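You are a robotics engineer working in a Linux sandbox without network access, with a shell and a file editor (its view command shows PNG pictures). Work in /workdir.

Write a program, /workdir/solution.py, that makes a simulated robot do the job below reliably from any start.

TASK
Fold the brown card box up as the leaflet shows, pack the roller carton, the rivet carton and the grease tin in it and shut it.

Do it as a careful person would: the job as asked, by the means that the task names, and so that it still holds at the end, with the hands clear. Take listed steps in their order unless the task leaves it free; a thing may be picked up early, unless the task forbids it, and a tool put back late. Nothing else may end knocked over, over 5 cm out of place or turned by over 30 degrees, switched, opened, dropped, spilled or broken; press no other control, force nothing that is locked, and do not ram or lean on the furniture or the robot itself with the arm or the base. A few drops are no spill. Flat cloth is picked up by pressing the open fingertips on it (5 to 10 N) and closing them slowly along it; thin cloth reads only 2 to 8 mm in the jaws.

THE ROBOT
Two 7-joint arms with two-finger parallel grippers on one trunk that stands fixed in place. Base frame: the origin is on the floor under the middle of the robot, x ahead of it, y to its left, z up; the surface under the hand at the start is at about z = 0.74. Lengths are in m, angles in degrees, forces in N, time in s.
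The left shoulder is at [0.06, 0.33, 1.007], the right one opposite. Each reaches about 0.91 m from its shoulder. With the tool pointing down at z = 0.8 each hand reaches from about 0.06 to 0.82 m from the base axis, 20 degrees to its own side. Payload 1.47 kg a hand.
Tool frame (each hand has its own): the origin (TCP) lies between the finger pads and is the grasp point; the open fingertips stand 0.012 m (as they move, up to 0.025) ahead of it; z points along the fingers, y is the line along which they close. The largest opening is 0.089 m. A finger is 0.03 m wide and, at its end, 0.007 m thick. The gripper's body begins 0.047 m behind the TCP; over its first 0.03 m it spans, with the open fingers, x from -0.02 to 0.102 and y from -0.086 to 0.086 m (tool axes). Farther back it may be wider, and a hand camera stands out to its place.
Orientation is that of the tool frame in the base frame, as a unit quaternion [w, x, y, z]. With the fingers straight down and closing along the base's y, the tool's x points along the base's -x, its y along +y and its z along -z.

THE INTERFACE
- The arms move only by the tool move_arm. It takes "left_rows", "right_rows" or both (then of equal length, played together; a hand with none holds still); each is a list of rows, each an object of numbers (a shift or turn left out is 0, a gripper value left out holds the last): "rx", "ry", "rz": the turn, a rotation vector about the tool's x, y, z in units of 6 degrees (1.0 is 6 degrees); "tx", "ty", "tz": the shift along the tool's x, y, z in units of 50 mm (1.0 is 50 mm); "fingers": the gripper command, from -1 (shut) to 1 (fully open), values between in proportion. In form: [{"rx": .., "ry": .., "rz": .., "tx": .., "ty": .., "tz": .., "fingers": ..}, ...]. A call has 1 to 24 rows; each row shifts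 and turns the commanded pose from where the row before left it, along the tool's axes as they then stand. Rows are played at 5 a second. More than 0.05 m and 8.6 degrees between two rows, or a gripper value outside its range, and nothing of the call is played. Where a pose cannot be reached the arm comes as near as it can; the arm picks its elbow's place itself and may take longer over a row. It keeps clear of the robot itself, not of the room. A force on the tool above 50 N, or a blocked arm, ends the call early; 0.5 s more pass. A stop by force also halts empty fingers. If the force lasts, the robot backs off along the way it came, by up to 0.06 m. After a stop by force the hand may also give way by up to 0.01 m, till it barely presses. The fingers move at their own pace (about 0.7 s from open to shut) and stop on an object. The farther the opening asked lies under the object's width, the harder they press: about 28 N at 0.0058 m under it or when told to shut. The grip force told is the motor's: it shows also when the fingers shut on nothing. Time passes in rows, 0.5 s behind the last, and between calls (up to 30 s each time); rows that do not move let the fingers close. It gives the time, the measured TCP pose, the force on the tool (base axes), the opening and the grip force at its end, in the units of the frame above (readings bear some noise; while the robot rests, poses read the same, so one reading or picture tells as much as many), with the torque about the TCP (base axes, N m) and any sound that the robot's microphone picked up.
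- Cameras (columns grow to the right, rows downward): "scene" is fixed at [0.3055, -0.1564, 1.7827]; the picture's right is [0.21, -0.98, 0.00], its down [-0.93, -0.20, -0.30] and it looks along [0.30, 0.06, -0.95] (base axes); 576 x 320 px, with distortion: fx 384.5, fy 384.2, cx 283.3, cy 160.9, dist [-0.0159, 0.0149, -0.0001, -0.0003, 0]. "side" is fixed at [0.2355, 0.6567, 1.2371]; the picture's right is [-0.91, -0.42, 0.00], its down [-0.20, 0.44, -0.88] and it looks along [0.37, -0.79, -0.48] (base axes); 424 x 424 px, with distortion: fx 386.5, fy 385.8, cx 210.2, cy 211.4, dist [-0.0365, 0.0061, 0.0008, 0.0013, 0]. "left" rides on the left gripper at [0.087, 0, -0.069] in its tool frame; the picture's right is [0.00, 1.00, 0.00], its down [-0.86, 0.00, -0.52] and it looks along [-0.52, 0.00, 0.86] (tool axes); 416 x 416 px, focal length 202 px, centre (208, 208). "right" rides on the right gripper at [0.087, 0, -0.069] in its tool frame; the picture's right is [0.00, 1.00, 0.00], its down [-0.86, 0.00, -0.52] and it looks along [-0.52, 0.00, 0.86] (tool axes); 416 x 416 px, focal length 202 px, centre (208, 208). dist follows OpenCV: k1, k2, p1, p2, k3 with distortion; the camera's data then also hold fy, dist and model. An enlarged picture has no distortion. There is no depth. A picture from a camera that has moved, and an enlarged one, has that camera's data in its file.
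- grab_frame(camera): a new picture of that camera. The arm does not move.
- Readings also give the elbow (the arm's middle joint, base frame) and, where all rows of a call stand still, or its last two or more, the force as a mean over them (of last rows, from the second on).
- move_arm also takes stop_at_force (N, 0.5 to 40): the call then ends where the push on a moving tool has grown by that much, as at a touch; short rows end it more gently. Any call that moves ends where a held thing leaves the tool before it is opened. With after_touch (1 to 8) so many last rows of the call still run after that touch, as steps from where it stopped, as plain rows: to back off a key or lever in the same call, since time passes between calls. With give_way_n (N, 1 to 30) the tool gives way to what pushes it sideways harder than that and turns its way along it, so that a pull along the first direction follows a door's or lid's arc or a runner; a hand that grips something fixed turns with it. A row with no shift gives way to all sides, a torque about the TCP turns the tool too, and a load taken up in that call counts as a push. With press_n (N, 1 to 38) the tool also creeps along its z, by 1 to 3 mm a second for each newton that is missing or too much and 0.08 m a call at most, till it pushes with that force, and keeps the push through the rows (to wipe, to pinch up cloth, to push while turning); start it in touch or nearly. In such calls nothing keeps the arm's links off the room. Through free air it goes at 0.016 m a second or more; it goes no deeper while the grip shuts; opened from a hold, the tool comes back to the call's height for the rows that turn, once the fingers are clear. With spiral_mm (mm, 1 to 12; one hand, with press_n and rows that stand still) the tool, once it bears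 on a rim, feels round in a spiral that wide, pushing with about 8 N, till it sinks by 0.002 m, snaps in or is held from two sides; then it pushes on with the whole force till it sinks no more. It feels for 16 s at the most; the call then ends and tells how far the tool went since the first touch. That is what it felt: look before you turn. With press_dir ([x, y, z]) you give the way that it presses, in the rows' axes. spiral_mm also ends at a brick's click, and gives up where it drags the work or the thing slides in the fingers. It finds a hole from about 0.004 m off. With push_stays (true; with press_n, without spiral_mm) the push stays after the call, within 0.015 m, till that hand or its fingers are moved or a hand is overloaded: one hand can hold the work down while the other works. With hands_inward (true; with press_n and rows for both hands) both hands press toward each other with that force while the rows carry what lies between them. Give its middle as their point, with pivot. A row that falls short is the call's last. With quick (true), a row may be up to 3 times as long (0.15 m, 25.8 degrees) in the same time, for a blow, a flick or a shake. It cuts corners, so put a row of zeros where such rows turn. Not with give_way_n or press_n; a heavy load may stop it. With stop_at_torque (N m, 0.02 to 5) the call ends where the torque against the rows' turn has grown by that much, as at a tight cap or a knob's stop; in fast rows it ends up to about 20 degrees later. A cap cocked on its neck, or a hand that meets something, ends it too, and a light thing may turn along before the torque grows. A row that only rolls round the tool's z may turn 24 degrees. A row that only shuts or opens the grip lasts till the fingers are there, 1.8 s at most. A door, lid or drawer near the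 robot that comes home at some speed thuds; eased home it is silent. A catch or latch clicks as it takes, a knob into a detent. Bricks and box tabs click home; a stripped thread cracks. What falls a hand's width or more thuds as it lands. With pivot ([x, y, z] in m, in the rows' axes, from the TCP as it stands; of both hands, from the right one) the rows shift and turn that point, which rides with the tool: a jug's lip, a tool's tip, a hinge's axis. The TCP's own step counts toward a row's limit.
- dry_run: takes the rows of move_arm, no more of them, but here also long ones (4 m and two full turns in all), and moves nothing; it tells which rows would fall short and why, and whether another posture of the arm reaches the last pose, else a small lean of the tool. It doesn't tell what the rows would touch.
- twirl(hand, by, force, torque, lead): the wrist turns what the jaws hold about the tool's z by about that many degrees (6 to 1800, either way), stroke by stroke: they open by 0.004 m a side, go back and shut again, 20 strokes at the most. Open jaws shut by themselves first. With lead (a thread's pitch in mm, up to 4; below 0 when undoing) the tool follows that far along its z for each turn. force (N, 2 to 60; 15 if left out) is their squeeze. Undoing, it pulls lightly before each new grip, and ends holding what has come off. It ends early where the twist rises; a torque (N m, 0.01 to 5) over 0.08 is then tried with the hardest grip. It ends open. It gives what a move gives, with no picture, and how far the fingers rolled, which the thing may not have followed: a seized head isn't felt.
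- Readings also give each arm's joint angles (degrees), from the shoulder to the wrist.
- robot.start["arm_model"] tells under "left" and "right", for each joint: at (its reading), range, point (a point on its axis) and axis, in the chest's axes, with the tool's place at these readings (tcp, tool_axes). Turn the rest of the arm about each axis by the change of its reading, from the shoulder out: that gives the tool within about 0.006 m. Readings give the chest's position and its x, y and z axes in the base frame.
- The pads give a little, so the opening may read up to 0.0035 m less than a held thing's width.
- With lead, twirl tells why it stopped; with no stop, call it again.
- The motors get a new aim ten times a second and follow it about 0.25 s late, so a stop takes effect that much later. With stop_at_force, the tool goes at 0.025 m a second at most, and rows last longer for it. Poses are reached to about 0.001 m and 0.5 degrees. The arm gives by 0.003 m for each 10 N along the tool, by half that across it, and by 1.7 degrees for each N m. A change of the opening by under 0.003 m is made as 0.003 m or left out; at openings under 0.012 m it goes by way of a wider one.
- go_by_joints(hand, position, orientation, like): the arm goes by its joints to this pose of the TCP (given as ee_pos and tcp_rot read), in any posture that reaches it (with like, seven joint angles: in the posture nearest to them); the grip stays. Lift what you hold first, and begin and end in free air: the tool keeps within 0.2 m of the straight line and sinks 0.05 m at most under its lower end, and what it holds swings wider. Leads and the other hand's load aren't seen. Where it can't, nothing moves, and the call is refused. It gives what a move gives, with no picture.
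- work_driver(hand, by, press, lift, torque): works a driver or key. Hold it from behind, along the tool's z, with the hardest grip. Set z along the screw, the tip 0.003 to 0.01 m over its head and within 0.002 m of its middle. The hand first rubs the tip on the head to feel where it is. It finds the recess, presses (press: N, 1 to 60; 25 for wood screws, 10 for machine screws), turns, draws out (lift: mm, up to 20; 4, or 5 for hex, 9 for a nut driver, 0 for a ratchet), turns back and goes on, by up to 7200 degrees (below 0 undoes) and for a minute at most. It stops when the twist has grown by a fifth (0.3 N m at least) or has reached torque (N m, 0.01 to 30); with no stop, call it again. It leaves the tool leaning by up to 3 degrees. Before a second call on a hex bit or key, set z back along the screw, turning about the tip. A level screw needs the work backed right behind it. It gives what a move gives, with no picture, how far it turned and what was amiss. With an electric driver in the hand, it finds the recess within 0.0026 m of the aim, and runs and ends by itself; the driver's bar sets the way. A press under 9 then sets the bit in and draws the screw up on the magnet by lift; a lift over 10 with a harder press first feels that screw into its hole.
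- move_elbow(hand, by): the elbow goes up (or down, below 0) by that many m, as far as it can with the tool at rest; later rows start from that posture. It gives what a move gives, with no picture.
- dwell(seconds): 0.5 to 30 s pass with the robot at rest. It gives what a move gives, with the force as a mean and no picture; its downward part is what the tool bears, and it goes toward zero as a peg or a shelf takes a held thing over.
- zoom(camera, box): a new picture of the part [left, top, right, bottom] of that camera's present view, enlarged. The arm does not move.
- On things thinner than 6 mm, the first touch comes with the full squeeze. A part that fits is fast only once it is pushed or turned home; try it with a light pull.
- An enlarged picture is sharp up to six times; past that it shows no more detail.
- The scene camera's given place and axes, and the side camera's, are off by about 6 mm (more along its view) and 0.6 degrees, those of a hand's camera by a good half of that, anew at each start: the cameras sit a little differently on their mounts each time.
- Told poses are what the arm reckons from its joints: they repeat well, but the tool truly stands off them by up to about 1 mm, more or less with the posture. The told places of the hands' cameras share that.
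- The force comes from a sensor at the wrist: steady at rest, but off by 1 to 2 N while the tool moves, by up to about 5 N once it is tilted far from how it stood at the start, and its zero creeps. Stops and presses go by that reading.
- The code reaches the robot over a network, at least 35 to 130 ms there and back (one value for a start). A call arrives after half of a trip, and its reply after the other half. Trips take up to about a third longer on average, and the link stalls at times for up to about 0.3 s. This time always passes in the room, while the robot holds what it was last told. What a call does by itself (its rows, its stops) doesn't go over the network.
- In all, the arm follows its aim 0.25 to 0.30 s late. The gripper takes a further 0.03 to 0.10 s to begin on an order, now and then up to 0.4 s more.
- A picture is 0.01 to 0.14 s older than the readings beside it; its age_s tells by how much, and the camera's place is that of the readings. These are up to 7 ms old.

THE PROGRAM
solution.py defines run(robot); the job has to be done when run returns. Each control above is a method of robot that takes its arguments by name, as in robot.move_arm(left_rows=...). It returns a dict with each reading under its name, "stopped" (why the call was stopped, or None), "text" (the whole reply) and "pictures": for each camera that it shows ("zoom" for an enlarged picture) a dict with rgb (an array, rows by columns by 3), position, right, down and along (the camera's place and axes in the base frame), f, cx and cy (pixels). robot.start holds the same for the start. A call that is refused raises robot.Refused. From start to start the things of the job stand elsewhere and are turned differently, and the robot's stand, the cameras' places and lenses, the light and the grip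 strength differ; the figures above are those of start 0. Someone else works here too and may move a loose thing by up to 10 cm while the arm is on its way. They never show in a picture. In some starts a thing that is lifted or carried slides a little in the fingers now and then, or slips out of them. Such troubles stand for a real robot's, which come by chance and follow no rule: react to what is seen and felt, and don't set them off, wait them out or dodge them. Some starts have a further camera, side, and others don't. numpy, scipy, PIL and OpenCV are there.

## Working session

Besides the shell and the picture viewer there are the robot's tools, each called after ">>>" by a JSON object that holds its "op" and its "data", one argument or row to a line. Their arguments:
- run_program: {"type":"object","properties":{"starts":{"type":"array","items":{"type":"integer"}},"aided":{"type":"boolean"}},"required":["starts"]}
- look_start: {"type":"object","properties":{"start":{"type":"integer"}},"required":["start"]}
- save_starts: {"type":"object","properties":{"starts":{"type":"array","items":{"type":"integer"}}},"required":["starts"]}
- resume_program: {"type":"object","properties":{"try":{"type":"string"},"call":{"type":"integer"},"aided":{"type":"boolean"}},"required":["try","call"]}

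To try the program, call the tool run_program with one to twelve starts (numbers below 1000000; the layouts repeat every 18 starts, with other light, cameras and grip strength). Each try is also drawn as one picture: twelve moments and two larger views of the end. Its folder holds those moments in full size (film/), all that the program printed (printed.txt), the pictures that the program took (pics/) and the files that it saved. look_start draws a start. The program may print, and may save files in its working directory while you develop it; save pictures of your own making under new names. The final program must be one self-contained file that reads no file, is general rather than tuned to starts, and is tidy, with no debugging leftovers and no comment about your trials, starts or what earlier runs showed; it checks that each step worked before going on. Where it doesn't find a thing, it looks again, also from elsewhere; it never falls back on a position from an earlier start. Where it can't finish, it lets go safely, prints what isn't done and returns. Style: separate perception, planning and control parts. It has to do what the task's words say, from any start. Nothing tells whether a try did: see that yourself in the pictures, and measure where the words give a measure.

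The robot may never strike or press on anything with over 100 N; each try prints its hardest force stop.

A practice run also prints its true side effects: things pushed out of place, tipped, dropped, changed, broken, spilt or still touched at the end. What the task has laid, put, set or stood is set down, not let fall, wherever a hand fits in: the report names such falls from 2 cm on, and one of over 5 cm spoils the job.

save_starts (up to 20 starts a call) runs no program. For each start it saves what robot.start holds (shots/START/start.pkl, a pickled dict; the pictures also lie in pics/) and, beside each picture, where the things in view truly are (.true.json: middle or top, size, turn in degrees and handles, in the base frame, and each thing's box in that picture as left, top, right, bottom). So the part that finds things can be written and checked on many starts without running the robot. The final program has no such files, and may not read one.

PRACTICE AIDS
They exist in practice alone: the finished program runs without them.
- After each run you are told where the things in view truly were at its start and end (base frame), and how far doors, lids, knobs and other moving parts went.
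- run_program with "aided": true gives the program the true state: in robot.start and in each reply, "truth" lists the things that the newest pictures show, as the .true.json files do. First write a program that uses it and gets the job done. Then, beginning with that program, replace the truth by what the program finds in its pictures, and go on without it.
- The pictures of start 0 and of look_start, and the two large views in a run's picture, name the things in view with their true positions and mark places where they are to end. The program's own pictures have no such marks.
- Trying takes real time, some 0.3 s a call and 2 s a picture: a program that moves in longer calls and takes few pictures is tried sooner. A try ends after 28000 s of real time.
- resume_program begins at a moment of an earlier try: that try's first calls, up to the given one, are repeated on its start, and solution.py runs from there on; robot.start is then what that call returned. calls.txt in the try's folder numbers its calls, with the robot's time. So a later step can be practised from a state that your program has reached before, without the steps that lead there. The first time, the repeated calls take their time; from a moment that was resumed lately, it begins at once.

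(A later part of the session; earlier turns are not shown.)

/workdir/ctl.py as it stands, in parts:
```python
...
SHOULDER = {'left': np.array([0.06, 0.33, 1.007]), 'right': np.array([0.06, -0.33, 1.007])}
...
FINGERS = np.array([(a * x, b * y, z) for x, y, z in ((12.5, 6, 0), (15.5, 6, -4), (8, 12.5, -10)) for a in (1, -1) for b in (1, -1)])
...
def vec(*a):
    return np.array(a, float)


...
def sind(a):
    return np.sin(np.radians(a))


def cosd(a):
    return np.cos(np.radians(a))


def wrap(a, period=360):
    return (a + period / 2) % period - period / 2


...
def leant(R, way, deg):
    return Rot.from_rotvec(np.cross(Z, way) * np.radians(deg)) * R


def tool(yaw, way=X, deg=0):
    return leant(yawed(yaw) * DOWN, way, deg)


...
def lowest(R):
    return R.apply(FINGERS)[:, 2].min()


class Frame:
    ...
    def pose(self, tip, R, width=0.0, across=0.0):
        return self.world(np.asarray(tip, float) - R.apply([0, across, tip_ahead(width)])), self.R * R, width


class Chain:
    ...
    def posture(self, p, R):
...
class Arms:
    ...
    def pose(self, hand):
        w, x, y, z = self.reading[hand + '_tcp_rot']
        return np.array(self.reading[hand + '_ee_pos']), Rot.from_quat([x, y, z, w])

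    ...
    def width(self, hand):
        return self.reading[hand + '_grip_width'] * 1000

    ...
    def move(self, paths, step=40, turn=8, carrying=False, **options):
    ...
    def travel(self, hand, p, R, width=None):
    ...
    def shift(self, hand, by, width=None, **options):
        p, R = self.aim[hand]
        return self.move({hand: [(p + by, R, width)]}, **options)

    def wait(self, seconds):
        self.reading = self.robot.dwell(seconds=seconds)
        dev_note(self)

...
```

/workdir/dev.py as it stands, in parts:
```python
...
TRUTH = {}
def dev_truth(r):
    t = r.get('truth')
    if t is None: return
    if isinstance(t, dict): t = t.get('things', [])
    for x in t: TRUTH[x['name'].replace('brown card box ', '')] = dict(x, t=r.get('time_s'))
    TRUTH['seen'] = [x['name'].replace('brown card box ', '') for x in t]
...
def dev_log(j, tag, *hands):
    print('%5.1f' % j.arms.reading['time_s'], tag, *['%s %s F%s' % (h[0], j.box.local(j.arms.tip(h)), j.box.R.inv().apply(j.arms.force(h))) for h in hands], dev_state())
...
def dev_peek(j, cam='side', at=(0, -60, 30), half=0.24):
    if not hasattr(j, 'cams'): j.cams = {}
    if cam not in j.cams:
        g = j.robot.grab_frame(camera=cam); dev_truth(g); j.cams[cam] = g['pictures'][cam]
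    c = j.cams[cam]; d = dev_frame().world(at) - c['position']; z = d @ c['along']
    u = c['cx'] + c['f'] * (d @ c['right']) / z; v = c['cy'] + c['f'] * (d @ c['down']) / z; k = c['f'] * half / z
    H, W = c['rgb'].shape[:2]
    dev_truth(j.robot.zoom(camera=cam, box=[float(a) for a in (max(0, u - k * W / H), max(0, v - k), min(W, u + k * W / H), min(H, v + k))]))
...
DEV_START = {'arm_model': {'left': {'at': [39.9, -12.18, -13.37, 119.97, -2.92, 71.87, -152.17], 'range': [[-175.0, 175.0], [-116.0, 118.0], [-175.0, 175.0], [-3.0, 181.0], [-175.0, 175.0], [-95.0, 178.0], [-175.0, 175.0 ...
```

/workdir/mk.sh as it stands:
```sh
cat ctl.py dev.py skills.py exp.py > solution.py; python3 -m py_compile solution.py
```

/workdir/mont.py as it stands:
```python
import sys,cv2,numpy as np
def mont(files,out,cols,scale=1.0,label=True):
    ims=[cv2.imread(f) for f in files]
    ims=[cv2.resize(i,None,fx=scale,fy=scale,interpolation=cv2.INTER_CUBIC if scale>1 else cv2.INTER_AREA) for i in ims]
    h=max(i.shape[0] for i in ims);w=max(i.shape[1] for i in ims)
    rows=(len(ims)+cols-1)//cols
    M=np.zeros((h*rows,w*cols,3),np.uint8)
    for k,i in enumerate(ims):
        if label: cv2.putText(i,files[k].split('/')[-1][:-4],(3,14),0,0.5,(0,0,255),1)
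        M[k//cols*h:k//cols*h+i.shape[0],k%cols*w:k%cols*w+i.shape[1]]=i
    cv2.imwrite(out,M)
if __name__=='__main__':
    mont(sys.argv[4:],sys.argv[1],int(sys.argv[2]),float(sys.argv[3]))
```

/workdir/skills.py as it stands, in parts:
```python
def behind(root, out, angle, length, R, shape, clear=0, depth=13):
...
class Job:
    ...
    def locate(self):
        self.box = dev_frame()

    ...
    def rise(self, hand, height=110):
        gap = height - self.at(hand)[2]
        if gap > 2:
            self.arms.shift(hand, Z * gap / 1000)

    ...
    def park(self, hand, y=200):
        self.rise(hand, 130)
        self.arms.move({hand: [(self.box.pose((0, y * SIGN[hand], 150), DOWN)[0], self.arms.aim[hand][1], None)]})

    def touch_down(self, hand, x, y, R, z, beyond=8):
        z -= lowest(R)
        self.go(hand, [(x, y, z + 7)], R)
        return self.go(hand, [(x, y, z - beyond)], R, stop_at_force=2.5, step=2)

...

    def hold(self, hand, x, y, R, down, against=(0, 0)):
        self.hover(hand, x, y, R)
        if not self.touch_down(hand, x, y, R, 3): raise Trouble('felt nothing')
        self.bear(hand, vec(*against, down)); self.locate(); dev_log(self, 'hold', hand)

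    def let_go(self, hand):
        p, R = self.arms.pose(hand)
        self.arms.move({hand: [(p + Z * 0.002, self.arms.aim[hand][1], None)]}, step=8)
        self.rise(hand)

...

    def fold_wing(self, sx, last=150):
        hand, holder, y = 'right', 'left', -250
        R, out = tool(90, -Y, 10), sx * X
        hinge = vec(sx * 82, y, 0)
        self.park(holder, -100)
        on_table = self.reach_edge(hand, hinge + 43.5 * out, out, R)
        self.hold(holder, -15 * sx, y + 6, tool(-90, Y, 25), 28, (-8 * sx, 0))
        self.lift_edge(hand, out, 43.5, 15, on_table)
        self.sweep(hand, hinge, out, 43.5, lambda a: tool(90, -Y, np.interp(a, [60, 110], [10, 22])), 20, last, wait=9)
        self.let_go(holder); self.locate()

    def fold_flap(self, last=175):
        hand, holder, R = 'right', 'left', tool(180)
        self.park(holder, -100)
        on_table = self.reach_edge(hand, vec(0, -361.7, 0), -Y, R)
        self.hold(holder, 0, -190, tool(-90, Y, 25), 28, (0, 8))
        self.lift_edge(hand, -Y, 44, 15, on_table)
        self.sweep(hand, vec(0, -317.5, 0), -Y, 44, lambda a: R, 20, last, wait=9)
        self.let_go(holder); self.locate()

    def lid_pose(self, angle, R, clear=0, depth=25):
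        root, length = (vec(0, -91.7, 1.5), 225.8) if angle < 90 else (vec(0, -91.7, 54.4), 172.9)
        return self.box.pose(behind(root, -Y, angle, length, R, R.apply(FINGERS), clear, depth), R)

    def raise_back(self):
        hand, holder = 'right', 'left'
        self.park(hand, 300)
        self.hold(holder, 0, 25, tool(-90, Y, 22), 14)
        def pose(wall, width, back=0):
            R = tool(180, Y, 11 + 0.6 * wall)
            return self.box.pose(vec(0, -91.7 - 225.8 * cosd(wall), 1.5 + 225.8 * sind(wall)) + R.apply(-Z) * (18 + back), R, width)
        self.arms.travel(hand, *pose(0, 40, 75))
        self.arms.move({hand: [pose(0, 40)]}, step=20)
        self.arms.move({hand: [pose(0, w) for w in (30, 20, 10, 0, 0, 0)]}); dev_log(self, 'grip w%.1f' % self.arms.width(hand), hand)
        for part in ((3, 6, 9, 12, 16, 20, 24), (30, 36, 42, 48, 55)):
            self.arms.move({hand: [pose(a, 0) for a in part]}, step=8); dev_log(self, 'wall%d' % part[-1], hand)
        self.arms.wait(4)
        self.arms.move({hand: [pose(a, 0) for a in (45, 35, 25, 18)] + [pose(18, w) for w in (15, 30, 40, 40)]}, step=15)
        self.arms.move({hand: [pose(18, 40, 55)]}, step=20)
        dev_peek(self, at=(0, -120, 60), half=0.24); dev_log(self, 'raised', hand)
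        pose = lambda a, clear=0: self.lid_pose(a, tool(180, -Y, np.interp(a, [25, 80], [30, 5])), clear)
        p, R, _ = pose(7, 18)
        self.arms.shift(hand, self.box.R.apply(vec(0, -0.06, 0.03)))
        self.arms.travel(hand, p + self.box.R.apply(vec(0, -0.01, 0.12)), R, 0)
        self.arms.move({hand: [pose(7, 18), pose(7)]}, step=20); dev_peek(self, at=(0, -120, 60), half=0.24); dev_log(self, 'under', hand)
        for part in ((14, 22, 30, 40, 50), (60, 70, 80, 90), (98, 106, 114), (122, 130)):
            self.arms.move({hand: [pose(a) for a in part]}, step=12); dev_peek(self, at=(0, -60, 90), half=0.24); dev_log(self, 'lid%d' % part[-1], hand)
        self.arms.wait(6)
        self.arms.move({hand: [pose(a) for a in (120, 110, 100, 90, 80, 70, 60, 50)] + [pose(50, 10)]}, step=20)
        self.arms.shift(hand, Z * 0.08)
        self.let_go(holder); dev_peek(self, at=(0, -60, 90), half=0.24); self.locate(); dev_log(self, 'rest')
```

```bash
cd /workdir; cat > v/ik3.py <<'E'
import sys; sys.path.insert(0,'.')
exec(open('ctl.py').read()); exec(open('dev.py').read())
C={h:Chain(DEV_START,h) for h in SHOULDER}
h='right'
for name,R in (('up90',tool(90)),('side',leant(tool(90,-Y,10),X,3)),('ear',tool(180,-Y,13)),('hold',tool(90,-Y,25))):
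  for z in (0,110):
    print(name,z)
    for y in (-0.33,-0.2,-0.1,0.0,0.1):
        o=''
        for x in (0.25,0.28,0.31,0.34,0.37):
            p,RR,_=Frame(x,y,0).pose((0,0,z),R); q,m=C[h].posture(p,RR); o+=' | %s %.0f'%(q[[1,3,4,5]].round().astype(int),m)
        print('  y%.2f'%y,o)
E
python3 v/ik3.py
```

```text
up90 0
  y-0.33  | [-99 175 -90 100] 9 | [-33 175 -56  35] 0 | [-14 173   0  21] 0 | [ -8 167   0  21] 0 | [ -3 162   0  21] 0
  y-0.20  | [-23 175 -39  27] 0 | [-13 172   0  21] 0 | [ -8 167   0  21] 0 | [ -3 162   0  21] 0 | [  1 157   0  22] 0
  y-0.10  | [ -5 164   0  21] 0 | [ -2 160   0  22] 0 | [  2 156   0  22] 0 | [  5 151   0  24] 0 | [  8 147   0  25] 0
  y0.00  | [  8 148   0  25] 0 | [ 10 144   0  26] 0 | [ 12 141   0  27] 0 | [ 15 137   0  28] 0 | [ 18 132   0  30] 0
  y0.10  | [ 20 129   0  31] 0 | [ 22 126   0  32] 0 | [ 24 122   0  34] 0 | [ 26 119   0  35] 0 | [ 29 114   0  37] 0
up90 110
  y-0.33  | [-63 175 -19  68] 0 | [-49 171   0  58] 0 | [-39 167   0  53] 0 | [-31 162   0  49] 0 | [-24 156   0  47] 0
  y-0.20  | [-46 170   0  56] 0 | [-38 166   0  52] 0 | [-31 161   0  49] 0 | [-24 157   0  47] 0 | [-18 152   0  46] 0
  y-0.10  | [-27 159   0  48] 0 | [-22 155   0  47] 0 | [-17 151   0  46] 0 | [-13 147   0  46] 0 | [ -8 142   0  46] 0
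  y0.00  | [ -9 143   0  46] 0 | [ -6 140   0  46] 0 | [ -3 137   0  46] 0 | [  0 133   0  47] 0 | [  4 129   0  47] 0
  y0.10  | [  7 125   0  48] 0 | [  9 122   0  49] 0 | [ 12 119   0  50] 0 | [ 14 115   0  51] 0 | [ 17 111   0  52] 0
side 0
  y-0.33  | [-50 175  71  62] 0 | [-17 175  18  28] 0 | [-11 169  20  27] 0 | [ -5 163  21  28] 0 | [ -1 158  21  28] 0
  y-0.20  | [-23 175  56  30] 0 | [-13 173  26  20] 0 | [ -8 167  28  21] 0 | [ -3 161  28  23] 0 | [  2 156  26  24] 0
  y-0.10  | [ -6 167  32  16] 0 | [ -3 163  32  17] 0 | [  1 158  30  19] 0 | [  4 153  28  21] 0 | [  8 148  25  23] 0
  y0.00  | [  6 153  27  16] 0 | [  8 149  25  18] 0 | [ 11 145  24  19] 0 | [ 13 141  22  21] 0 | [ 16 137  20  23] 0
  y0.10  | [ 17 136  16  20] 0 | [ 19 133  15  21] 0 | [ 21 129  15  23] 0 | [ 24 125  14  25] 0 | [ 26 121  13  28] 0
side 110
  y-0.33  | [-53 173   8  66] 0 | [-43 168   9  60] 0 | [-35 163  10  56] 0 | [-27 158  10  53] 0 | [-20 153  11  52] 0
  y-0.20  | [-48 172   9  55] 0 | [-39 167  10  51] 0 | [-32 163  11  49] 0 | [-24 157  12  47] 0 | [-18 152  13  47] 0
  y-0.10  | [-31 163  11  43] 0 | [-26 159  12  43] 0 | [-20 155  13  42] 0 | [-15 150  14  42] 0 | [-10 145  14  43] 0
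  y0.00  | [-14 150  12  38] 0 | [-10 147  13  38] 0 | [ -7 143  14  39] 0 | [ -3 138  14  40] 0 | [  1 134  14  41] 0
  y0.10  | [  2 133  12  37] 0 | [  5 130  12  39] 0 | [  7 127  12  40] 0 | [ 10 123  12  41] 0 | [ 13 118  12  43] 0
ear 0
  y-0.33  | [-87 175  89 100] 2 | [-19 175  42  31] 0 | [-12 171  28  25] 0 | [ -6 165  30  26] 0 | [ -1 159  30  27] 0
  y-0.20  | [-49 175  85  57] 1 | [-14 175  38  17] 0 | [ -9 169  38  17] 0 | [ -4 164  39  19] 0 | [  1 158  37  21] 0
  y-0.10  | [ -7 169  44  10] 0 | [ -4 165  44  12] 0 | [  0 161  42  14] 0 | [  3 156  39  16] 0 | [  7 151  35  18] 0
  y0.00  | [  5 156  36   9] 0 | [  7 152  33  11] 0 | [ 10 149  31  13] 0 | [ 12 145  28  15] 0 | [ 15 140  25  17] 0
  y0.10  | [ 17 140  16  12] 0 | [ 18 137  16  14] 0 | [ 20 133  16  16] 0 | [ 22 129  15  18] 0 | [ 25 125  15  20] 0
ear 110
  y-0.33  | [-56 174  10  66] 0 | [-46 170  11  59] 0 | [-37 166  13  55] 0 | [-29 161  14  52] 0 | [-22 155  15  50] 0
  y-0.20  | [-54 175  20  56] 0 | [-44 171  12  49] 0 | [-35 166  13  46] 0 | [-28 161  15  44] 0 | [-21 156  17  43] 0
  y-0.10  | [-35 167  11  39] 0 | [-29 163  13  38] 0 | [-23 159  14  37] 0 | [-18 154  16  37] 0 | [-13 149  17  38] 0
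  y0.00  | [-16 154  12  32] 0 | [-13 151  13  32] 0 | [ -9 147  15  33] 0 | [ -5 143  16  34] 0 | [ -1 138  16  35] 0
  y0.10  | [  0 137  11  31] 0 | [  2 134  12  32] 0 | [  5 131  12  34] 0 | [  8 127  13  35] 0 | [ 11 123  13  37] 0
hold 0
  y-0.33  | [-19 175  50  44] 0 | [-12 171  40  36] 0 | [ -7 166  43  36] 0 | [ -2 160  44  36] 0 | [  3 155  43  37] 0
  y-0.20  | [-44 175  89  63] 7 | [-13 173  66  24] 0 | [ -7 167  65  26] 0 | [ -2 162  63  27] 0 | [  2 156  60  28] 0
  y-0.10  | [ -6 167  92  15] 0 | [ -3 163  85  18] 0 | [  0 159  80  19] 0 | [  4 155  74  21] 0 | [  7 151  69  22] 0
  y0.00  | [  6 153  96  11] 0 | [  8 150  89  13] 0 | [ 10 148  82  14] 0 | [ 12 144  75  15] 0 | [ 15 141  68  16] 0
  y0.10  | [ 17 139  82   5] 0 | [ 19 137  72   6] 0 | [ 24 140  32   0] 0 | [ 26 137  21   2] 0 | [ 26 131  35   7] 0
hold 110
  y-0.33  | [-47 171  19  68] 0 | [-39 167  22  63] 0 | [-31 163  24  59] 0 | [-24 158  26  57] 0 | [-18 153  28  56] 0
  y-0.20  | [-63 175  55  77] 0 | [-46 174  24  49] 0 | [-36 168  27  46] 0 | [-28 163  30  45] 0 | [-20 157  33  44] 0
  y-0.10  | [-42 174  22  33] 0 | [-34 169  27  32] 0 | [-27 164  31  32] 0 | [-20 159  35  34] 0 | [-14 153  38  35] 0
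  y0.00  | [-21 162  30  20] 0 | [-17 158  35  22] 0 | [-12 153  38  25] 0 | [ -8 149  40  27] 0 | [ -4 144  40  29] 0
  y0.10  | [ -3 146  35  18] 0 | [ -1 143  37  20] 0 | [  2 139  37  22] 0 | [  5 135  37  24] 0 | [  8 131  36  26] 0
```

```bash
cd /workdir
python3 - <<'E'
s=open('skills.py').read()
s+='''
    def pack(self, hand, name, width, height, spot):
        t = TRUTH[name]
        yaw = self.box.yaw if 'tin' in name else self.box.yaw + wrap(t['yaw'] - self.box.yaw, 180)
        item = Frame(*t['centre'][:2], yaw)
        for lean in (0, 5, 10, 15, 20):
            R = tool(180, -X, lean)
            if self.arms.chains[hand].posture(*item.pose((0, 0, 90), R, width)[:2])[1] < 0.5 and self.arms.chains[hand].posture(*item.pose((0, 0, 90), R, width)[:2])[0][3] > 45: break
        z = 4 - lowest(R)
        self.rise(hand)
        self.arms.travel(hand, *item.pose((0, 0, 100), R, width + 26))
        self.arms.move({hand: [item.pose((0, 0, z), R, width + 26)]}, step=20)
        self.arms.move({hand: [item.pose((0, 0, z), R, width)[:2] + (w,) for w in (width + 12, width, 0, 0, 0)]}); dev_log(self, 'grip %d w%.1f' % (lean, self.arms.width(hand)), hand)
        self.arms.move({hand: [item.pose((0, 0, z + 72), R, width)[:2] + (None,)]}, step=15, carrying=True); self.arms.wait(0.5); dev_log(self, 'up', hand)
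        self.arms.move({hand: [self.box.pose((*spot, z + h), R, width)[:2] + (None,) for h in (72, 12)]}, step=15, carrying=True)
        self.arms.move({hand: [self.box.pose((*spot, z - 2), R, width)[:2] + (None,)]}, step=2, carrying=True, stop_at_force=2.5); dev_log(self, 'down', hand)
        self.arms.shift(hand, 0 * Z, width + 8); self.rise(hand); self.locate(); dev_log(self, 'packed', hand)
'''
s=s.replace("self.hold(holder, 0, 25, tool(-90, Y, 22), 14)","self.hold(holder, -32, 30, tool(-90, Y, 22), 9, top=20)")
s=s.replace("down, against=(0, 0)):","down, against=(0, 0), top=3):").replace("if not self.touch_down(hand, x, y, R, 3): raise","if not self.touch_down(hand, x, y, R, top): raise")
a=s.index("        self.arms.wait(6)\n        self.arms.move({hand: [pose(a) for a in (120"); b=s.index("    def pack(")
s=s[:a]+'''        self.arms.wait(3)
        p, R = self.arms.pose(holder)
        self.arms.move({holder: [(p + Z * 0.002, R, None), (p + R.apply(-Z) * 0.07, R, None), (p + R.apply(-Z) * 0.07 + self.box.R.apply(Y) * 0.1, R, None)]}, step=12)
        dev_peek(self, at=(0, 0, 70), half=0.2); self.locate(); dev_log(self, 'free', hand)
        for part in ((138, 146, 152), (157, 162), (165, 168), (171, 174), (177, 180)):
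            stop = self.arms.move({hand: [pose(a) for a in part]}, step=6, stop_at_force=8); dev_peek(self, at=(0, 0, 50), half=0.16); dev_log(self, 'lid%d' % part[-1], hand)
            if stop: break
        self.arms.wait(10); dev_log(self, 'held', hand)
        self.arms.shift(hand, Z * 0.06, step=5); self.arms.wait(5); dev_peek(self, at=(0, 0, 50), half=0.16); dev_log(self, 'end', hand)

'''+s[b:]
open('skills.py','w').write(s)
E
cat > exp.py <<'E'
def run(robot):
    j=Job(robot); dev_truth(robot.grab_frame(camera='scene'))
    j.park('right', 300)
    j.pack('left', 'roller carton', 50, 20, (-12, -39))
    j.pack('left', 'rivet carton', 40, 17, (-32, 34))
    j.park('left', 200)
    j.pack('right', 'grease tin', 50, 17, (42, 30))
    dev_peek(j, at=(0, 0, 50), half=0.16)
    j.raise_back()
E
sh mk.sh
```

```text
(no output)
```

>>> {"op": "resume_program", "data": {
  "try": "038_start0",
  "call": 267,
  "aided": true
}}

```text
start 0: the program ran to its end; ended at 708 s after 79 calls; force stops 0; side effects: kitbox flap is still touched; picture: runs/041_start0/film.png
truly, at the start (base frame, m): brown card box middle [0.591, -0.059, 0.741], turned -176.0 degrees; roller carton middle [0.48, 0.193, 0.75], turned 129.0 degrees; brown card box inside top [0.591, -0.061, 0.743], turned -176.0 degrees; rivet carton middle [0.772, 0.164, 0.748], turned 171.0 degrees; grease tin middle [0.692, -0.465, 0.748], turned -8.0 degrees; brown card box right back ear middle [0.487, -0.185, 0.741], turned to 0.0 degrees (shut 90.0, open 0.0); brown card box right front ear middle [0.469, 0.05, 0.741], turned to -0.0 degrees (shut 90.0, open 0.0); brown card box inner wall middle [0.577, 0.118, 0.741], turned to -0.0 degrees (shut 90.0, open 0.0); brown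 card box right side middle [0.478, -0.068, 0.741], turned to 0.0 degrees (shut 90.0, open 0.0); brown card box wall top middle [0.58, 0.089, 0.741], turned to -0.0 degrees (shut 90.0, open 0.0); brown card box front wall middle [0.582, 0.059, 0.741], turned to -0.0 degrees (shut 90.0, open 0.0); brown card box right lid wing middle [0.506, -0.301, 0.741], turned to 0.0 degrees (shut 90.0, open 0.0); brown card box back wall middle [0.599, -0.177, 0.741], turned to -0.0 degrees (shut 90.0, open 0.0); brown card box lid middle [0.608, -0.29, 0.741], turned to 0.0 degrees (shut 90.0, open 0.0); brown card box left front ear middle [0.695, 0.066, 0.741], turned to -0.0 degrees (shut 90.0, open 0.0); brown card box left back ear middle [0.712, -0.168, 0.741], turned to 0.0 degrees (shut 90.0, open 0.0)
truly, at the end (base frame, m): brown card box middle [0.534, 0.022, 0.741], turned -177.0 degrees; roller carton middle [0.525, -0.019, 0.753], turned -177.0 degrees; brown card box inside top [0.534, 0.02, 0.743], turned -177.0 degrees; rivet carton middle [0.5, 0.059, 0.751], turned -178.0 degrees; grease tin middle [0.575, 0.055, 0.751], turned -6.0 degrees; brown card box lid flap middle [0.535, -0.003, 0.959], turned to 68.7 degrees (shut 90.0, open 0.0); brown card box wall top middle [0.529, 0.11, 0.795], turned to 84.6 degrees (shut 90.0, open 0.0); brown card box front wall middle [0.529, 0.114, 0.768], turned to 89.5 degrees (shut 90.0, open 0.0); brown card box inner wall middle [0.529, 0.107, 0.769], turned to 94.6 degrees (shut 90.0, open 0.0); brown card box lid middle [0.538, -0.052, 0.876], turned to 28.2 degrees (shut 90.0, open 0.0); brown card box right lid wing middle [0.454, -0.035, 0.873], turned to 86.2 degrees (shut 90.0, open 0.0); brown card box left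 lid wing middle [0.622, -0.027, 0.873], turned to 81.8 degrees (shut 90.0, open 0.0); brown card box right side middle [0.448, 0.017, 0.768], turned to 90.9 degrees (shut 90.0, open 0.0); brown card box left side middle [0.62, 0.027, 0.768], turned to 90.5 degrees (shut 90.0, open 0.0); brown card box back wall middle [0.539, -0.074, 0.768], turned to 80.0 degrees (shut 90.0, open 0.0); brown card box right back ear middle [0.482, -0.07, 0.768], turned to 89.2 degrees (shut 90.0, open 0.0)
truly, parts that move: brown card box right back ear turns from 90 (shut) to 0 (open) degrees: 0 at the start, 0 to 90.1 on the way, 89.2 at the end; brown card box right front ear turns from 90 (shut) to 0 (open) degrees: -0 at the start, -0 to -0 on the way, -0 at the end; brown card box inner wall turns from 90 (shut) to 0 (open) degrees: -0 at the start, -0 to 94.8 on the way, 94.6 at the end; brown card box right side turns from 90 (shut) to 0 (open) degrees: 0 at the start, 0 to 91 on the way, 90.9 at the end; brown card box wall top turns from 90 (shut) to 0 (open) degrees: -0 at the start, -0 to 84.6 on the way, 84.6 at the end; brown card box front wall turns from 90 (shut) to 0 (open) degrees: -0 at the start, -0 to 89.5 on the way, 89.5 at the end; brown card box right lid wing turns from 90 (shut) to 0 (open) degrees: 0 at the start, 0 to 86.5 on the way, 86.2 at the end; brown card box back wall turns from 90 (shut) to 0 (open) degrees: -0 at the start, -0 to 90.5 on the way, 80 at the end
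] box 531 -2 1 y1 t0 near91 far91 nbe88 fbe90 fw90 wt84 iw95 flap103 nw86 fwing82
609.0 grip 0 w49.1 r [ 152.6 -465.8    5.4] F[ 0.2  0.1 -0.6] box 531 -2 1 y1 t0 near91 far91 nbe88 fbe90 fw90 wt84 iw95 flap103 nw86 fwing82
611.7 up r [ 152.2 -465.3   77. ] F[ 0.2  0.1 -1.1] box 531 -2 1 y1 t0 near91 far91 nbe88 fbe90 fw90 wt84 iw95 flap103 nw86 fwing82
624.1 down r [41.3 31.   8.6] F[ 0.1  0.2 -0.5] box 531 -2 1 y1 t0 near91 far91 nbe88 fbe90 fw90 wt84 iw95 nw86 fwing82
626.4 packed r [ 40.7  31.  109.5] F[-0.  -0.2 -1.1] box 531 -2 1 y1 t0 near91 far91 nbe88 fbe90 fw90 wt84 iw95 fwing82
637.2 hold l [-32.1  30.2  25.5] F[ 0.2 -0.   9.3] box 531 -2 1 y1 t0 near91 far91 nbe88 fbe90 fw90 wt84 iw95 flap103 nw86
643.1 grip w2.7 r [  -0.2 -313.3   19.8] F[-0.2  1.3 -0.2] box 531 -2 1 y1 t0 near91 far91 nbe88 fbe90 fw90 wt84 iw95 flap101 nw86 fwing82
646.6 wall24 r [  -0.7 -289.   109.6] F[-0.1  2.7 -3. ] box 531 -2 1 y1 t0 near91 far91 nbe88 fbe90 fw90 wt84 iw95 lid10 flap88 nw86 fwing82
650.6 wall55 r [  -0.7 -208.5  198.9] F[ 2.1  0.5 -3.5] box 531 -3 2 y1 t0 near91 far91 nbe88 fw90 wt84 iw95 bw47 lid10 flap76 nw86 fwing82
660.7 raised r [   0.1 -279.   139.2] F[ 0.8 -0.  -0.2] box 531 -2 1 y1 t0 near91 far91 nbe88 fbe90 fw90 wt84 iw95 flap93 nw86 fwing82
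667.3 under r [   0.7 -313.9    4.9] F[-0.5  0.7 -0.7] box 531 -2 1 y1 t0 near91 far91 nbe88 fbe90 fw90 wt84 iw95 flap99 nw86 fwing82
671.3 lid50 r [   0.5 -241.2  146.5] F[ 0.4 -0.2 -1. ] box 531 -2 1 y1 t0 near91 far91 nbe88 fw90 wt84 iw95 bw44 lid8 flap99 nw86 fwing82
675.2 lid90 r [   0.3 -104.6  191.6] F[-0.1 -0.5 -0.6] box 531 -2 1 y1 t0 near91 far91 nbe89 fw90 wt84 iw95 bw83 lid9 flap99 nw86 fwing82
677.2 lid114 r [  0.2 -43.9 179.3] F[-0.  -1.2 -0.4] box 531 -2 1 y1 t0 near91 far91 nbe90 fw90 wt84 iw95 bw90 lid24 flap99 nw86 fwing82
678.7 lid130 r [  4.5 -11.5 175.6] F[ -3.1 -15.7  11.8] box 534 3 1 y3 t0 near91 far91 nbe90 fw90 wt84 iw95 bw90 lid33 flap88 nw86 fwing82
686.3 free r [ -2.   -9.  167.8] F[-0.1 -1.  -0.2] box 533 4 1 y4 t0 near91 far91 nbe90 fw90 wt85 iw95 bw90 lid37 flap58 nw86 fwing82
688.1 lid152 r [  1.4   5.1 161.1] F[-0.  -0.1  0.2] box 534 22 1 y3 t0 near91 far91 nbe90 fw90 wt85 iw95 bw90 lid38 flap58 nw86 fwing82
698.8 held r [  1.    6.1 161.2] F[-0.  -0.4 -0.4] box 534 22 1 y3 t0 near91 far90 nbe90 fw90 wt85 iw95 bw90 lid38 flap58 nw86 fwing82
707.4 end r [  0.3   5.4 220.9] F[ 0.3  0.4 -0.3] box 534 22 1 y3 t0 near91 far90 nbe89 fw90 wt85 iw95 bw80 lid28 flap69 nw86 fwing82
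```

```bash
cd /workdir; head -22 runs/041_start0/printed.txt | cut -c1-110; grep ">>" runs/041_start0/printed.txt; python3 mont.py v/m.png 3 0.8 $(ls runs/041_start0/pics/*zoom.png | tail -6); awk '{printf "%s:%s ", $1, $2}' runs/041_start0/calls.txt | cut -d' ' -f300-350
```

```text
565.6 grip 0 w50.0 l [-47.7 195.9   3.7] F[0.8 0.5 0.1] box 531 -2 2 y1 t0 near91 far91 nbe88 fw90 wt84 iw95 f
569.2 up l [-47.4 196.5  74.9] F[ 0.4  0.7 -1.6] box 531 -2 2 y1 t0 near91 far91 nbe88 fw90 wt84 iw95 flap103 
575.7 down l [-11.2 -39.2   6.9] F[ 0.4 -0.   0.3] box 531 -2 1 y1 t0 near91 far91 nbe88 fbe90 fw90 wt84 iw95 
578.0 packed l [-12.4 -38.2 110. ] F[0.5 0.6 0. ] box 531 -2 1 y1 t0 near91 far91 nbe88 fbe90 fw90 wt84 iw95 f
585.0 grip 10 w39.9 l [244.9 160.3   7.5] F[1.  0.7 1.3] box 531 -2 1 y1 t0 far91 nbe88 fbe90 fw90 wt84 iw95 f
587.7 up l [243.8 160.7  78.9] F[ 0.5  0.4 -0.2] box 531 -2 1 y1 t0 far91 nbe88 fbe90 fw90 wt84 iw95 flap103 n
595.9 down l [-32.   33.8  10.5] F[0.8 0.7 0.6] box 531 -2 1 y1 t0 near91 far91 nbe88 fbe90 fw90 wt84 iw95 fla
598.3 packed l [-32.   33.9 110.8] F[0.3 0.2 0.2] box 531 -2 1 y1 t0 near91 far91 nbe88 fbe90 fw90 wt84 iw95 f
609.0 grip 0 w49.1 r [ 152.6 -465.8    5.4] F[ 0.2  0.1 -0.6] box 531 -2 1 y1 t0 near91 far91 nbe88 fbe90 fw90
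611.7 up r [ 152.2 -465.3   77. ] F[ 0.2  0.1 -1.1] box 531 -2 1 y1 t0 near91 far91 nbe88 fbe90 fw90 wt84 iw95
624.1 down r [41.3 31.   8.6] F[ 0.1  0.2 -0.5] box 531 -2 1 y1 t0 near91 far91 nbe88 fbe90 fw90 wt84 iw95 nw8
626.4 packed r [ 40.7  31.  109.5] F[-0.  -0.2 -1.1] box 531 -2 1 y1 t0 near91 far91 nbe88 fbe90 fw90 wt84 iw9
637.2 hold l [-32.1  30.2  25.5] F[ 0.2 -0.   9.3] box 531 -2 1 y1 t0 near91 far91 nbe88 fbe90 fw90 wt84 iw95 
643.1 grip w2.7 r [  -0.2 -313.3   19.8] F[-0.2  1.3 -0.2] box 531 -2 1 y1 t0 near91 far91 nbe88 fbe90 fw90 wt
646.6 wall24 r [  -0.7 -289.   109.6] F[-0.1  2.7 -3. ] box 531 -2 1 y1 t0 near91 far91 nbe88 fbe90 fw90 wt84 
650.6 wall55 r [  -0.7 -208.5  198.9] F[ 2.1  0.5 -3.5] box 531 -3 2 y1 t0 near91 far91 nbe88 fw90 wt84 iw95 b
660.7 raised r [   0.1 -279.   139.2] F[ 0.8 -0.  -0.2] box 531 -2 1 y1 t0 near91 far91 nbe88 fbe90 fw90 wt84 
667.3 under r [   0.7 -313.9    4.9] F[-0.5  0.7 -0.7] box 531 -2 1 y1 t0 near91 far91 nbe88 fbe90 fw90 wt84 i
671.3 lid50 r [   0.5 -241.2  146.5] F[ 0.4 -0.2 -1. ] box 531 -2 1 y1 t0 near91 far91 nbe88 fw90 wt84 iw95 bw
675.2 lid90 r [   0.3 -104.6  191.6] F[-0.1 -0.5 -0.6] box 531 -2 1 y1 t0 near91 far91 nbe89 fw90 wt84 iw95 bw
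677.2 lid114 r [  0.2 -43.9 179.3] F[-0.  -1.2 -0.4] box 531 -2 1 y1 t0 near91 far91 nbe90 fw90 wt84 iw95 bw90
678.7 lid130 r [  4.5 -11.5 175.6] F[ -3.1 -15.7  11.8] box 534 3 1 y3 t0 near91 far91 nbe90 fw90 wt84 iw95 bw
300:610.6 301:611.7 302:618.0 303:622.2 304:624.1 305:625.2 306:626.4 307:626.5 308:627.4 309:629.8 310:631.1 311:633.4 312:634.5 313:636.2 314:637.2 315:638.5 316:639.6 317:641.0 318:643.1 319:646.6 320:650.6 321:655.2 322:659.5 323:660.7 324:660.8 325:661.9 326:663.1 327:665.1 328:667.3 329:667.4 330:671.3 331:671.4 332:675.2 333:675.3 334:677.2 335:677.2 336:678.7 337:678.8 338:682.4 339:686.3 340:686.4 341:688.1 342:688.2 343:698.8 344:701.8 345:707.4 346:707.5 
```

View /workdir/v/m.png

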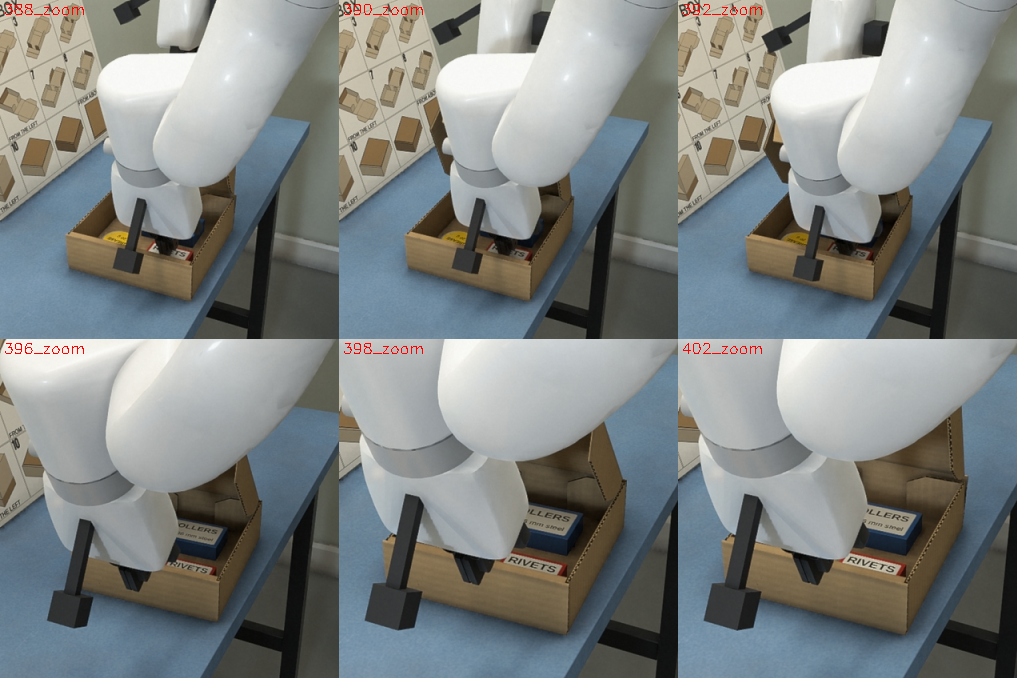

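```bash
cd /workdir; tail -12 runs/041_start0/joints.txt | cut -c1-170; tail -8 runs/040_start0/joints.txt | cut -c1-170; ls runs/041_start0/film
```

```text
 665.1 l [ 24.  22.   6. 124.  39.  26.  87.] p[498.  37. 788.] r [-15.  13.  -0. 116.  32.  64. -34.] p[ 537. -357.  886.] [0.174, -0.3612, 1.2799]
 667.3 l [ 24.  22.   6. 124.  39.  26.  87.] p[498.  37. 788.] r [-16.  26.   6. 121.  38.  47. -42.] p[ 537. -328.  766.] [0.2301, -0.3739, 1.2471]
 671.3 l [ 24.  22.   6. 124.  39.  26.  87.] p[498.  37. 788.] r [ -6.   6.   8. 122.  22.  54. -12.] p[ 536. -251.  910.] [0.142, -0.3309, 1.293]
 675.2 l [ 24.  22.   6. 124.  39.  26.  87.] p[498.  37. 788.] r [  8.   9.  17. 108.   2.  60.  22.] p[ 533. -109.  956.] [0.155, -0.3019, 1.2881]
 677.2 l [ 24.  22.   6. 124.  39.  26.  87.] p[498.  37. 788.] r [ 13.  15.  19. 103.  -1.  60.  30.] p[532. -48. 944.] [0.1779, -0.286, 1.2768]
 678.7 l [ 21.  22.   8. 125.  45.  26.  81.] p[500.  43. 788.] r [16. 19. 19. 99. -3. 60. 35.] p[535. -15. 940.] [0.193, -0.2752, 1.2671]
 682.4 l [ 21.  22.   8. 125.  45.  26.  81.] p[500.  43. 788.] r [16. 19. 19. 99. -3. 60. 35.] p[536. -15. 940.] [0.193, -0.2752, 1.2671]
 686.3 l [ 12.   6.  -0. 133.  39.  41.  74.] p[497. 173. 852.] r [16. 20. 19. 99. -3. 59. 35.] p[532.  -7. 932.] [0.1961, -0.2721, 1.2659]
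 688.1 l [ 12.   6.  -0. 133.  39.  41.  74.] p[497. 172. 852.] r [17. 22. 20. 97. -4. 59. 34.] p[534.   7. 925.] [0.2042, -0.267, 1.2601]
 698.8 l [ 12.   6.  -0. 133.  39.  41.  74.] p[497. 172. 852.] r [17. 23. 20. 96. -4. 60. 34.] p[534.   8. 926.] [0.206, -0.2659, 1.258]
 701.8 l [ 12.   6.  -0. 133.  39.  41.  74.] p[497. 172. 852.] r [17. 20. 20. 90. -3. 68. 33.] p[533.   8. 985.] [0.1949, -0.269, 1.2648]
 707.4 l [ 12.   6.  -0. 133.  39.  41.  74.] p[497. 172. 852.] r [17. 20. 20. 90. -3. 68. 33.] p[533.   7. 985.] [0.1949, -0.269, 1.2648]
 599.9 l [ 21.  29.   8. 117.  35.  28.  88.] p[531.  32. 771.] r [  9.  10.  15. 108.   2.  61.  22.] p[ 533. -109.  955.] [0.156, -0.3008, 1.287]
 601.8 l [ 21.  29.   7. 117.  35.  28.  88.] p[531.  32. 771.] r [ 14.  16.  17. 103.  -0.  60.  30.] p[532. -48. 943.] [0.1791, -0.285, 1.2759]
 603.4 l [ 21.  29.   8. 117.  36.  28.  88.] p[531.  32. 771.] r [17. 20. 18. 99. -2. 60. 34.] p[531.  -7. 932.] [0.1961, -0.2701, 1.265]
 610.2 l [ 21.  29.   8. 117.  36.  28.  88.] p[531.  32. 771.] r [17. 20. 18. 99. -2. 60. 34.] p[531.  -7. 932.] [0.1959, -0.271, 1.2649]
 614.2 l [ 21.  29.   7. 117.  35.  28.  88.] p[531.  32. 771.] r [ -5.   6.   6. 121.  22.  55. -13.] p[ 535. -262.  909.] [0.143, -0.3321, 1.293]
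 615.3 l [ 21.  29.   7. 117.  35.  28.  88.] p[531.  32. 771.] r [ -5.   1.   6. 114.  20.  67.  -9.] p[ 535. -261.  988.] [0.118, -0.33, 1.299]
 616.3 l [ 22.  29.   7. 117.  34.  29.  89.] p[530.  33. 773.] r [ -5.   1.   6. 113.  20.  67.  -9.] p[ 536. -261.  989.] [0.1189, -0.33, 1.2988]
 618.4 l [ 23.  17.   4. 115.  28.  41.  97.] p[531.  32. 872.] r [ -5.   1.   6. 113.  20.  67.  -9.] p[ 536. -261.  989.] [0.1189, -0.33, 1.2988]
00_554s.png
01_554s.png
02_554s.png
03_585s.png
04_585s.png
05_618s.png
06_618s.png
07_651s.png
08_651s.png
09_686s.png
10_686s.png
11_708s.png
```

View /workdir/runs/041_start0/film.png

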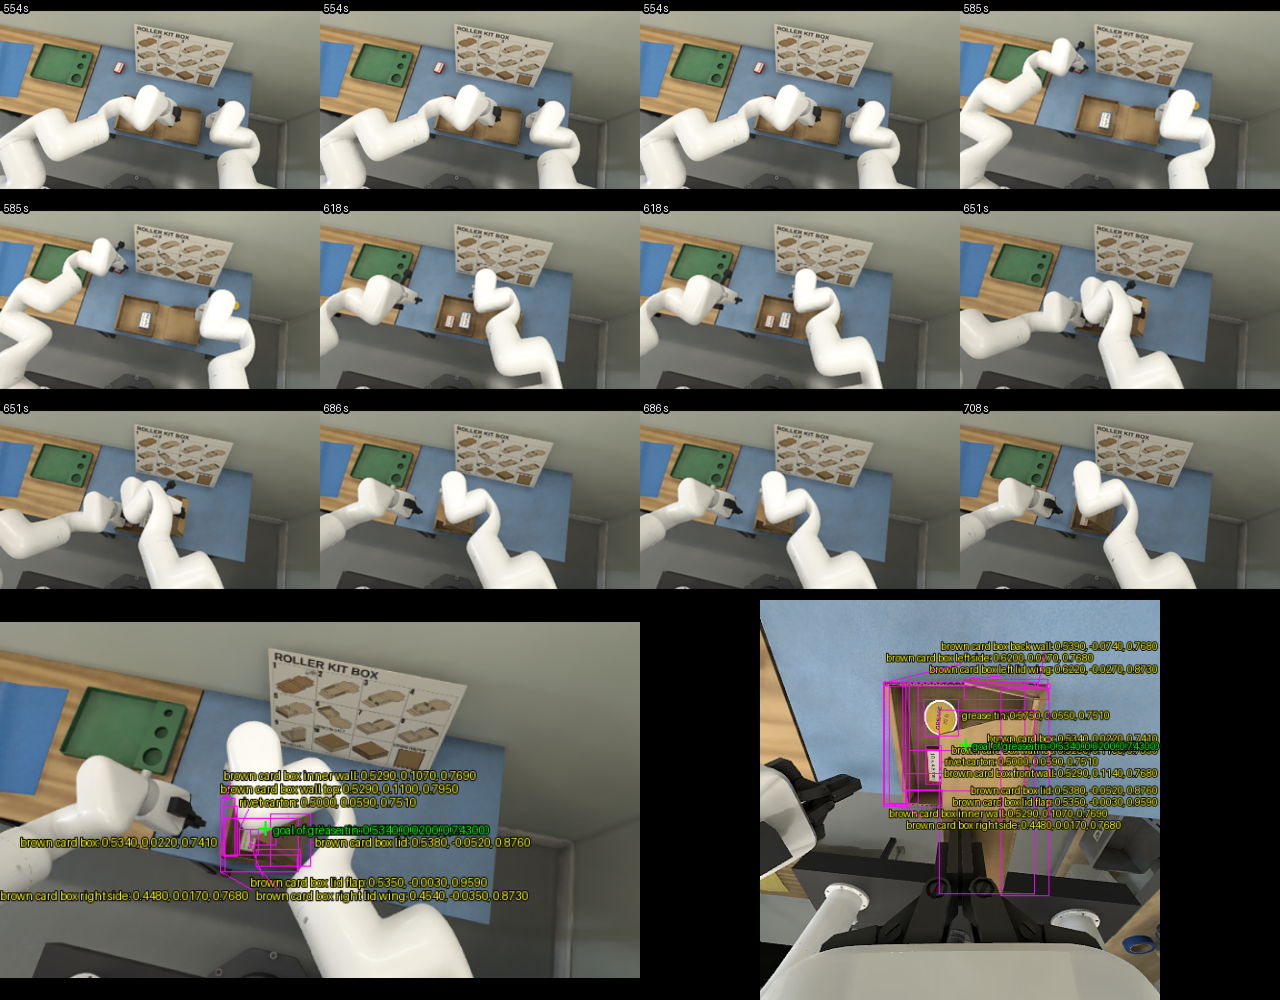

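```bash
cd /workdir
python3 - <<'E'
s=open('skills.py').read()
s=s.replace("def fold_wing(self, sx, last=150)","def fold_wing(self, sx, last=168)").replace("def fold_flap(self, last=175)","def fold_flap(self, last=131)")
a=s.index("    def lid_pose("); b=s.index("    def pack(")
s=s[:a]+'''    def lid_pose(self, angle, clear=0):
        R = tool(90, -Y, np.interp(angle, [25, 80], [25, 12]))
        root, length = (vec(0, -91.7, 1.5), 225.8) if angle < 90 else (vec(0, -91.7, 54.4), 172.9)
        return self.box.pose(behind(root, -Y, angle, length, R, R.apply(FINGERS), clear, np.interp(angle, [110, 150], [25, 60])), R)

    def raise_back(self):
        hand, holder = 'right', 'left'
        self.park(hand, 300)
        self.hold(holder, -32, 34, tool(-90, Y, 22), 9, top=20)
        def pose(wall, width, back=0):
            R = tool(180, Y, -12 + 0.85 * wall)
            return self.box.pose(vec(0, -91.7 - 225.8 * cosd(wall), 1.5 + 225.8 * sind(wall)) + R.apply(-Z) * (18 + back), R, width)
        self.arms.travel(hand, *pose(0, 40, 75))
        self.arms.move({hand: [pose(0, 40)]}, step=20)
        self.arms.move({hand: [pose(0, w) for w in (30, 20, 10, 0, 0, 0)]}); dev_log(self, 'grip w%.1f' % self.arms.width(hand), hand)
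        self.arms.move({hand: [pose(a, 0) for a in (3, 6, 9, 12, 16, 20, 24, 30, 36, 42, 48, 55)]}, step=10); dev_log(self, 'wall', hand)
        self.arms.wait(4)
        self.arms.move({hand: [pose(a, 0) for a in (45, 35, 25, 16)] + [pose(16, w) for w in (15, 30, 40, 40)]}, step=15)
        self.arms.move({hand: [pose(16, 40, 55)]}, step=20)
        dev_peek(self, 'scene', at=(0, -120, 60), half=0.24); dev_log(self, 'raised', hand)
        pose = self.lid_pose
        p, R, _ = pose(7, 28)
        self.arms.travel(hand, p + self.box.R.apply(vec(0, 0, 0.14)), R, 0)
        self.arms.move({hand: [pose(7, 28), pose(7)]}, step=20); dev_log(self, 'under', hand)
        for part in ((14, 22, 30, 40, 50), (60, 70, 80, 90, 98, 106, 112)):
            self.arms.move({hand: [pose(a) for a in part]}, step=12); dev_peek(self, 'scene', at=(0, -60, 90), half=0.24); dev_log(self, 'lid%d' % part[-1], hand)
        self.arms.wait(4)

    def shut(self):
        hand, guide, pose = 'right', 'left', self.lid_pose
        R = tool(-90, Y, 22)
        corner = R.apply(FINGERS)[:, 1].min()
        def face(y, z):
            return self.box.pose((0, y - corner, z - lowest(R)), R)
        p, _ = self.arms.pose(guide)
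        self.arms.move({guide: [(p + Z * 0.002, self.arms.aim[guide][1], None), face(45, 70), face(104, 70), face(104, 35), face(94, 35)]}, step=12)
        self.locate(); dev_log(self, 'stop', hand, guide)
        for part in ((120, 128, 136), (144, 152, 159)):
            self.arms.move({hand: [pose(a) for a in part]}, step=8); dev_peek(self, at=(0, 0, 50), half=0.16); dev_log(self, 'lid%d' % part[-1], hand, guide)
        self.arms.move({guide: [face(101, 35), face(101, 60), face(77, 60)]}, step=6); dev_peek(self, at=(0, 0, 50), half=0.16); dev_log(self, 'tuck', hand, guide)
        self.arms.move({hand: [pose(a) for a in (163, 166, 169)]}, step=4); dev_peek(self, at=(0, 0, 50), half=0.16); dev_log(self, 'in', hand, guide)
        self.arms.move({guide: [face(110, 62), face(170, 110)]}, step=12)
        for part in ((173, 177), (179, 181)):
            stop = self.arms.move({hand: [pose(a) for a in part]}, step=3, stop_at_force=8); dev_peek(self, at=(0, 0, 50), half=0.16); dev_log(self, 'lid%d' % part[-1], hand)
        self.arms.wait(12); dev_log(self, 'held', hand)
        self.arms.shift(hand, Z * 0.06, step=5); self.arms.wait(10); dev_peek(self, at=(0, 0, 50), half=0.16); dev_log(self, 'end', hand)

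'''+s[b:]
open('skills.py','w').write(s)
E
cat > exp.py <<'E'
def run(robot):
    j=Job(robot); hand='left'; dev_truth(robot.grab_frame(camera='scene'))
    j.let_go('right')
    j.park('right', 230)
    j.arms.shift(hand, vec(0.01, 0.07, 0.001), step=10); j.locate(); dev_log(j, 'slid', hand)
    j.arms.shift(hand, 0 * Z, 30); j.rise(hand); j.locate(); dev_log(j, 'front', hand)
    j.fold_wing(1); j.fold_wing(-1); j.fold_flap()
    j.park('right', 300); dev_truth(robot.grab_frame(camera='scene'))
    j.pack('left', 'roller carton', 50, 20, (-12, -39))
    j.pack('left', 'rivet carton', 40, 17, (-32, 34))
    j.park('left', 200)
    j.pack('right', 'grease tin', 50, 17, (42, 30))
    j.raise_back(); j.shut()
E
sh mk.sh
```

```text
(no output)
```

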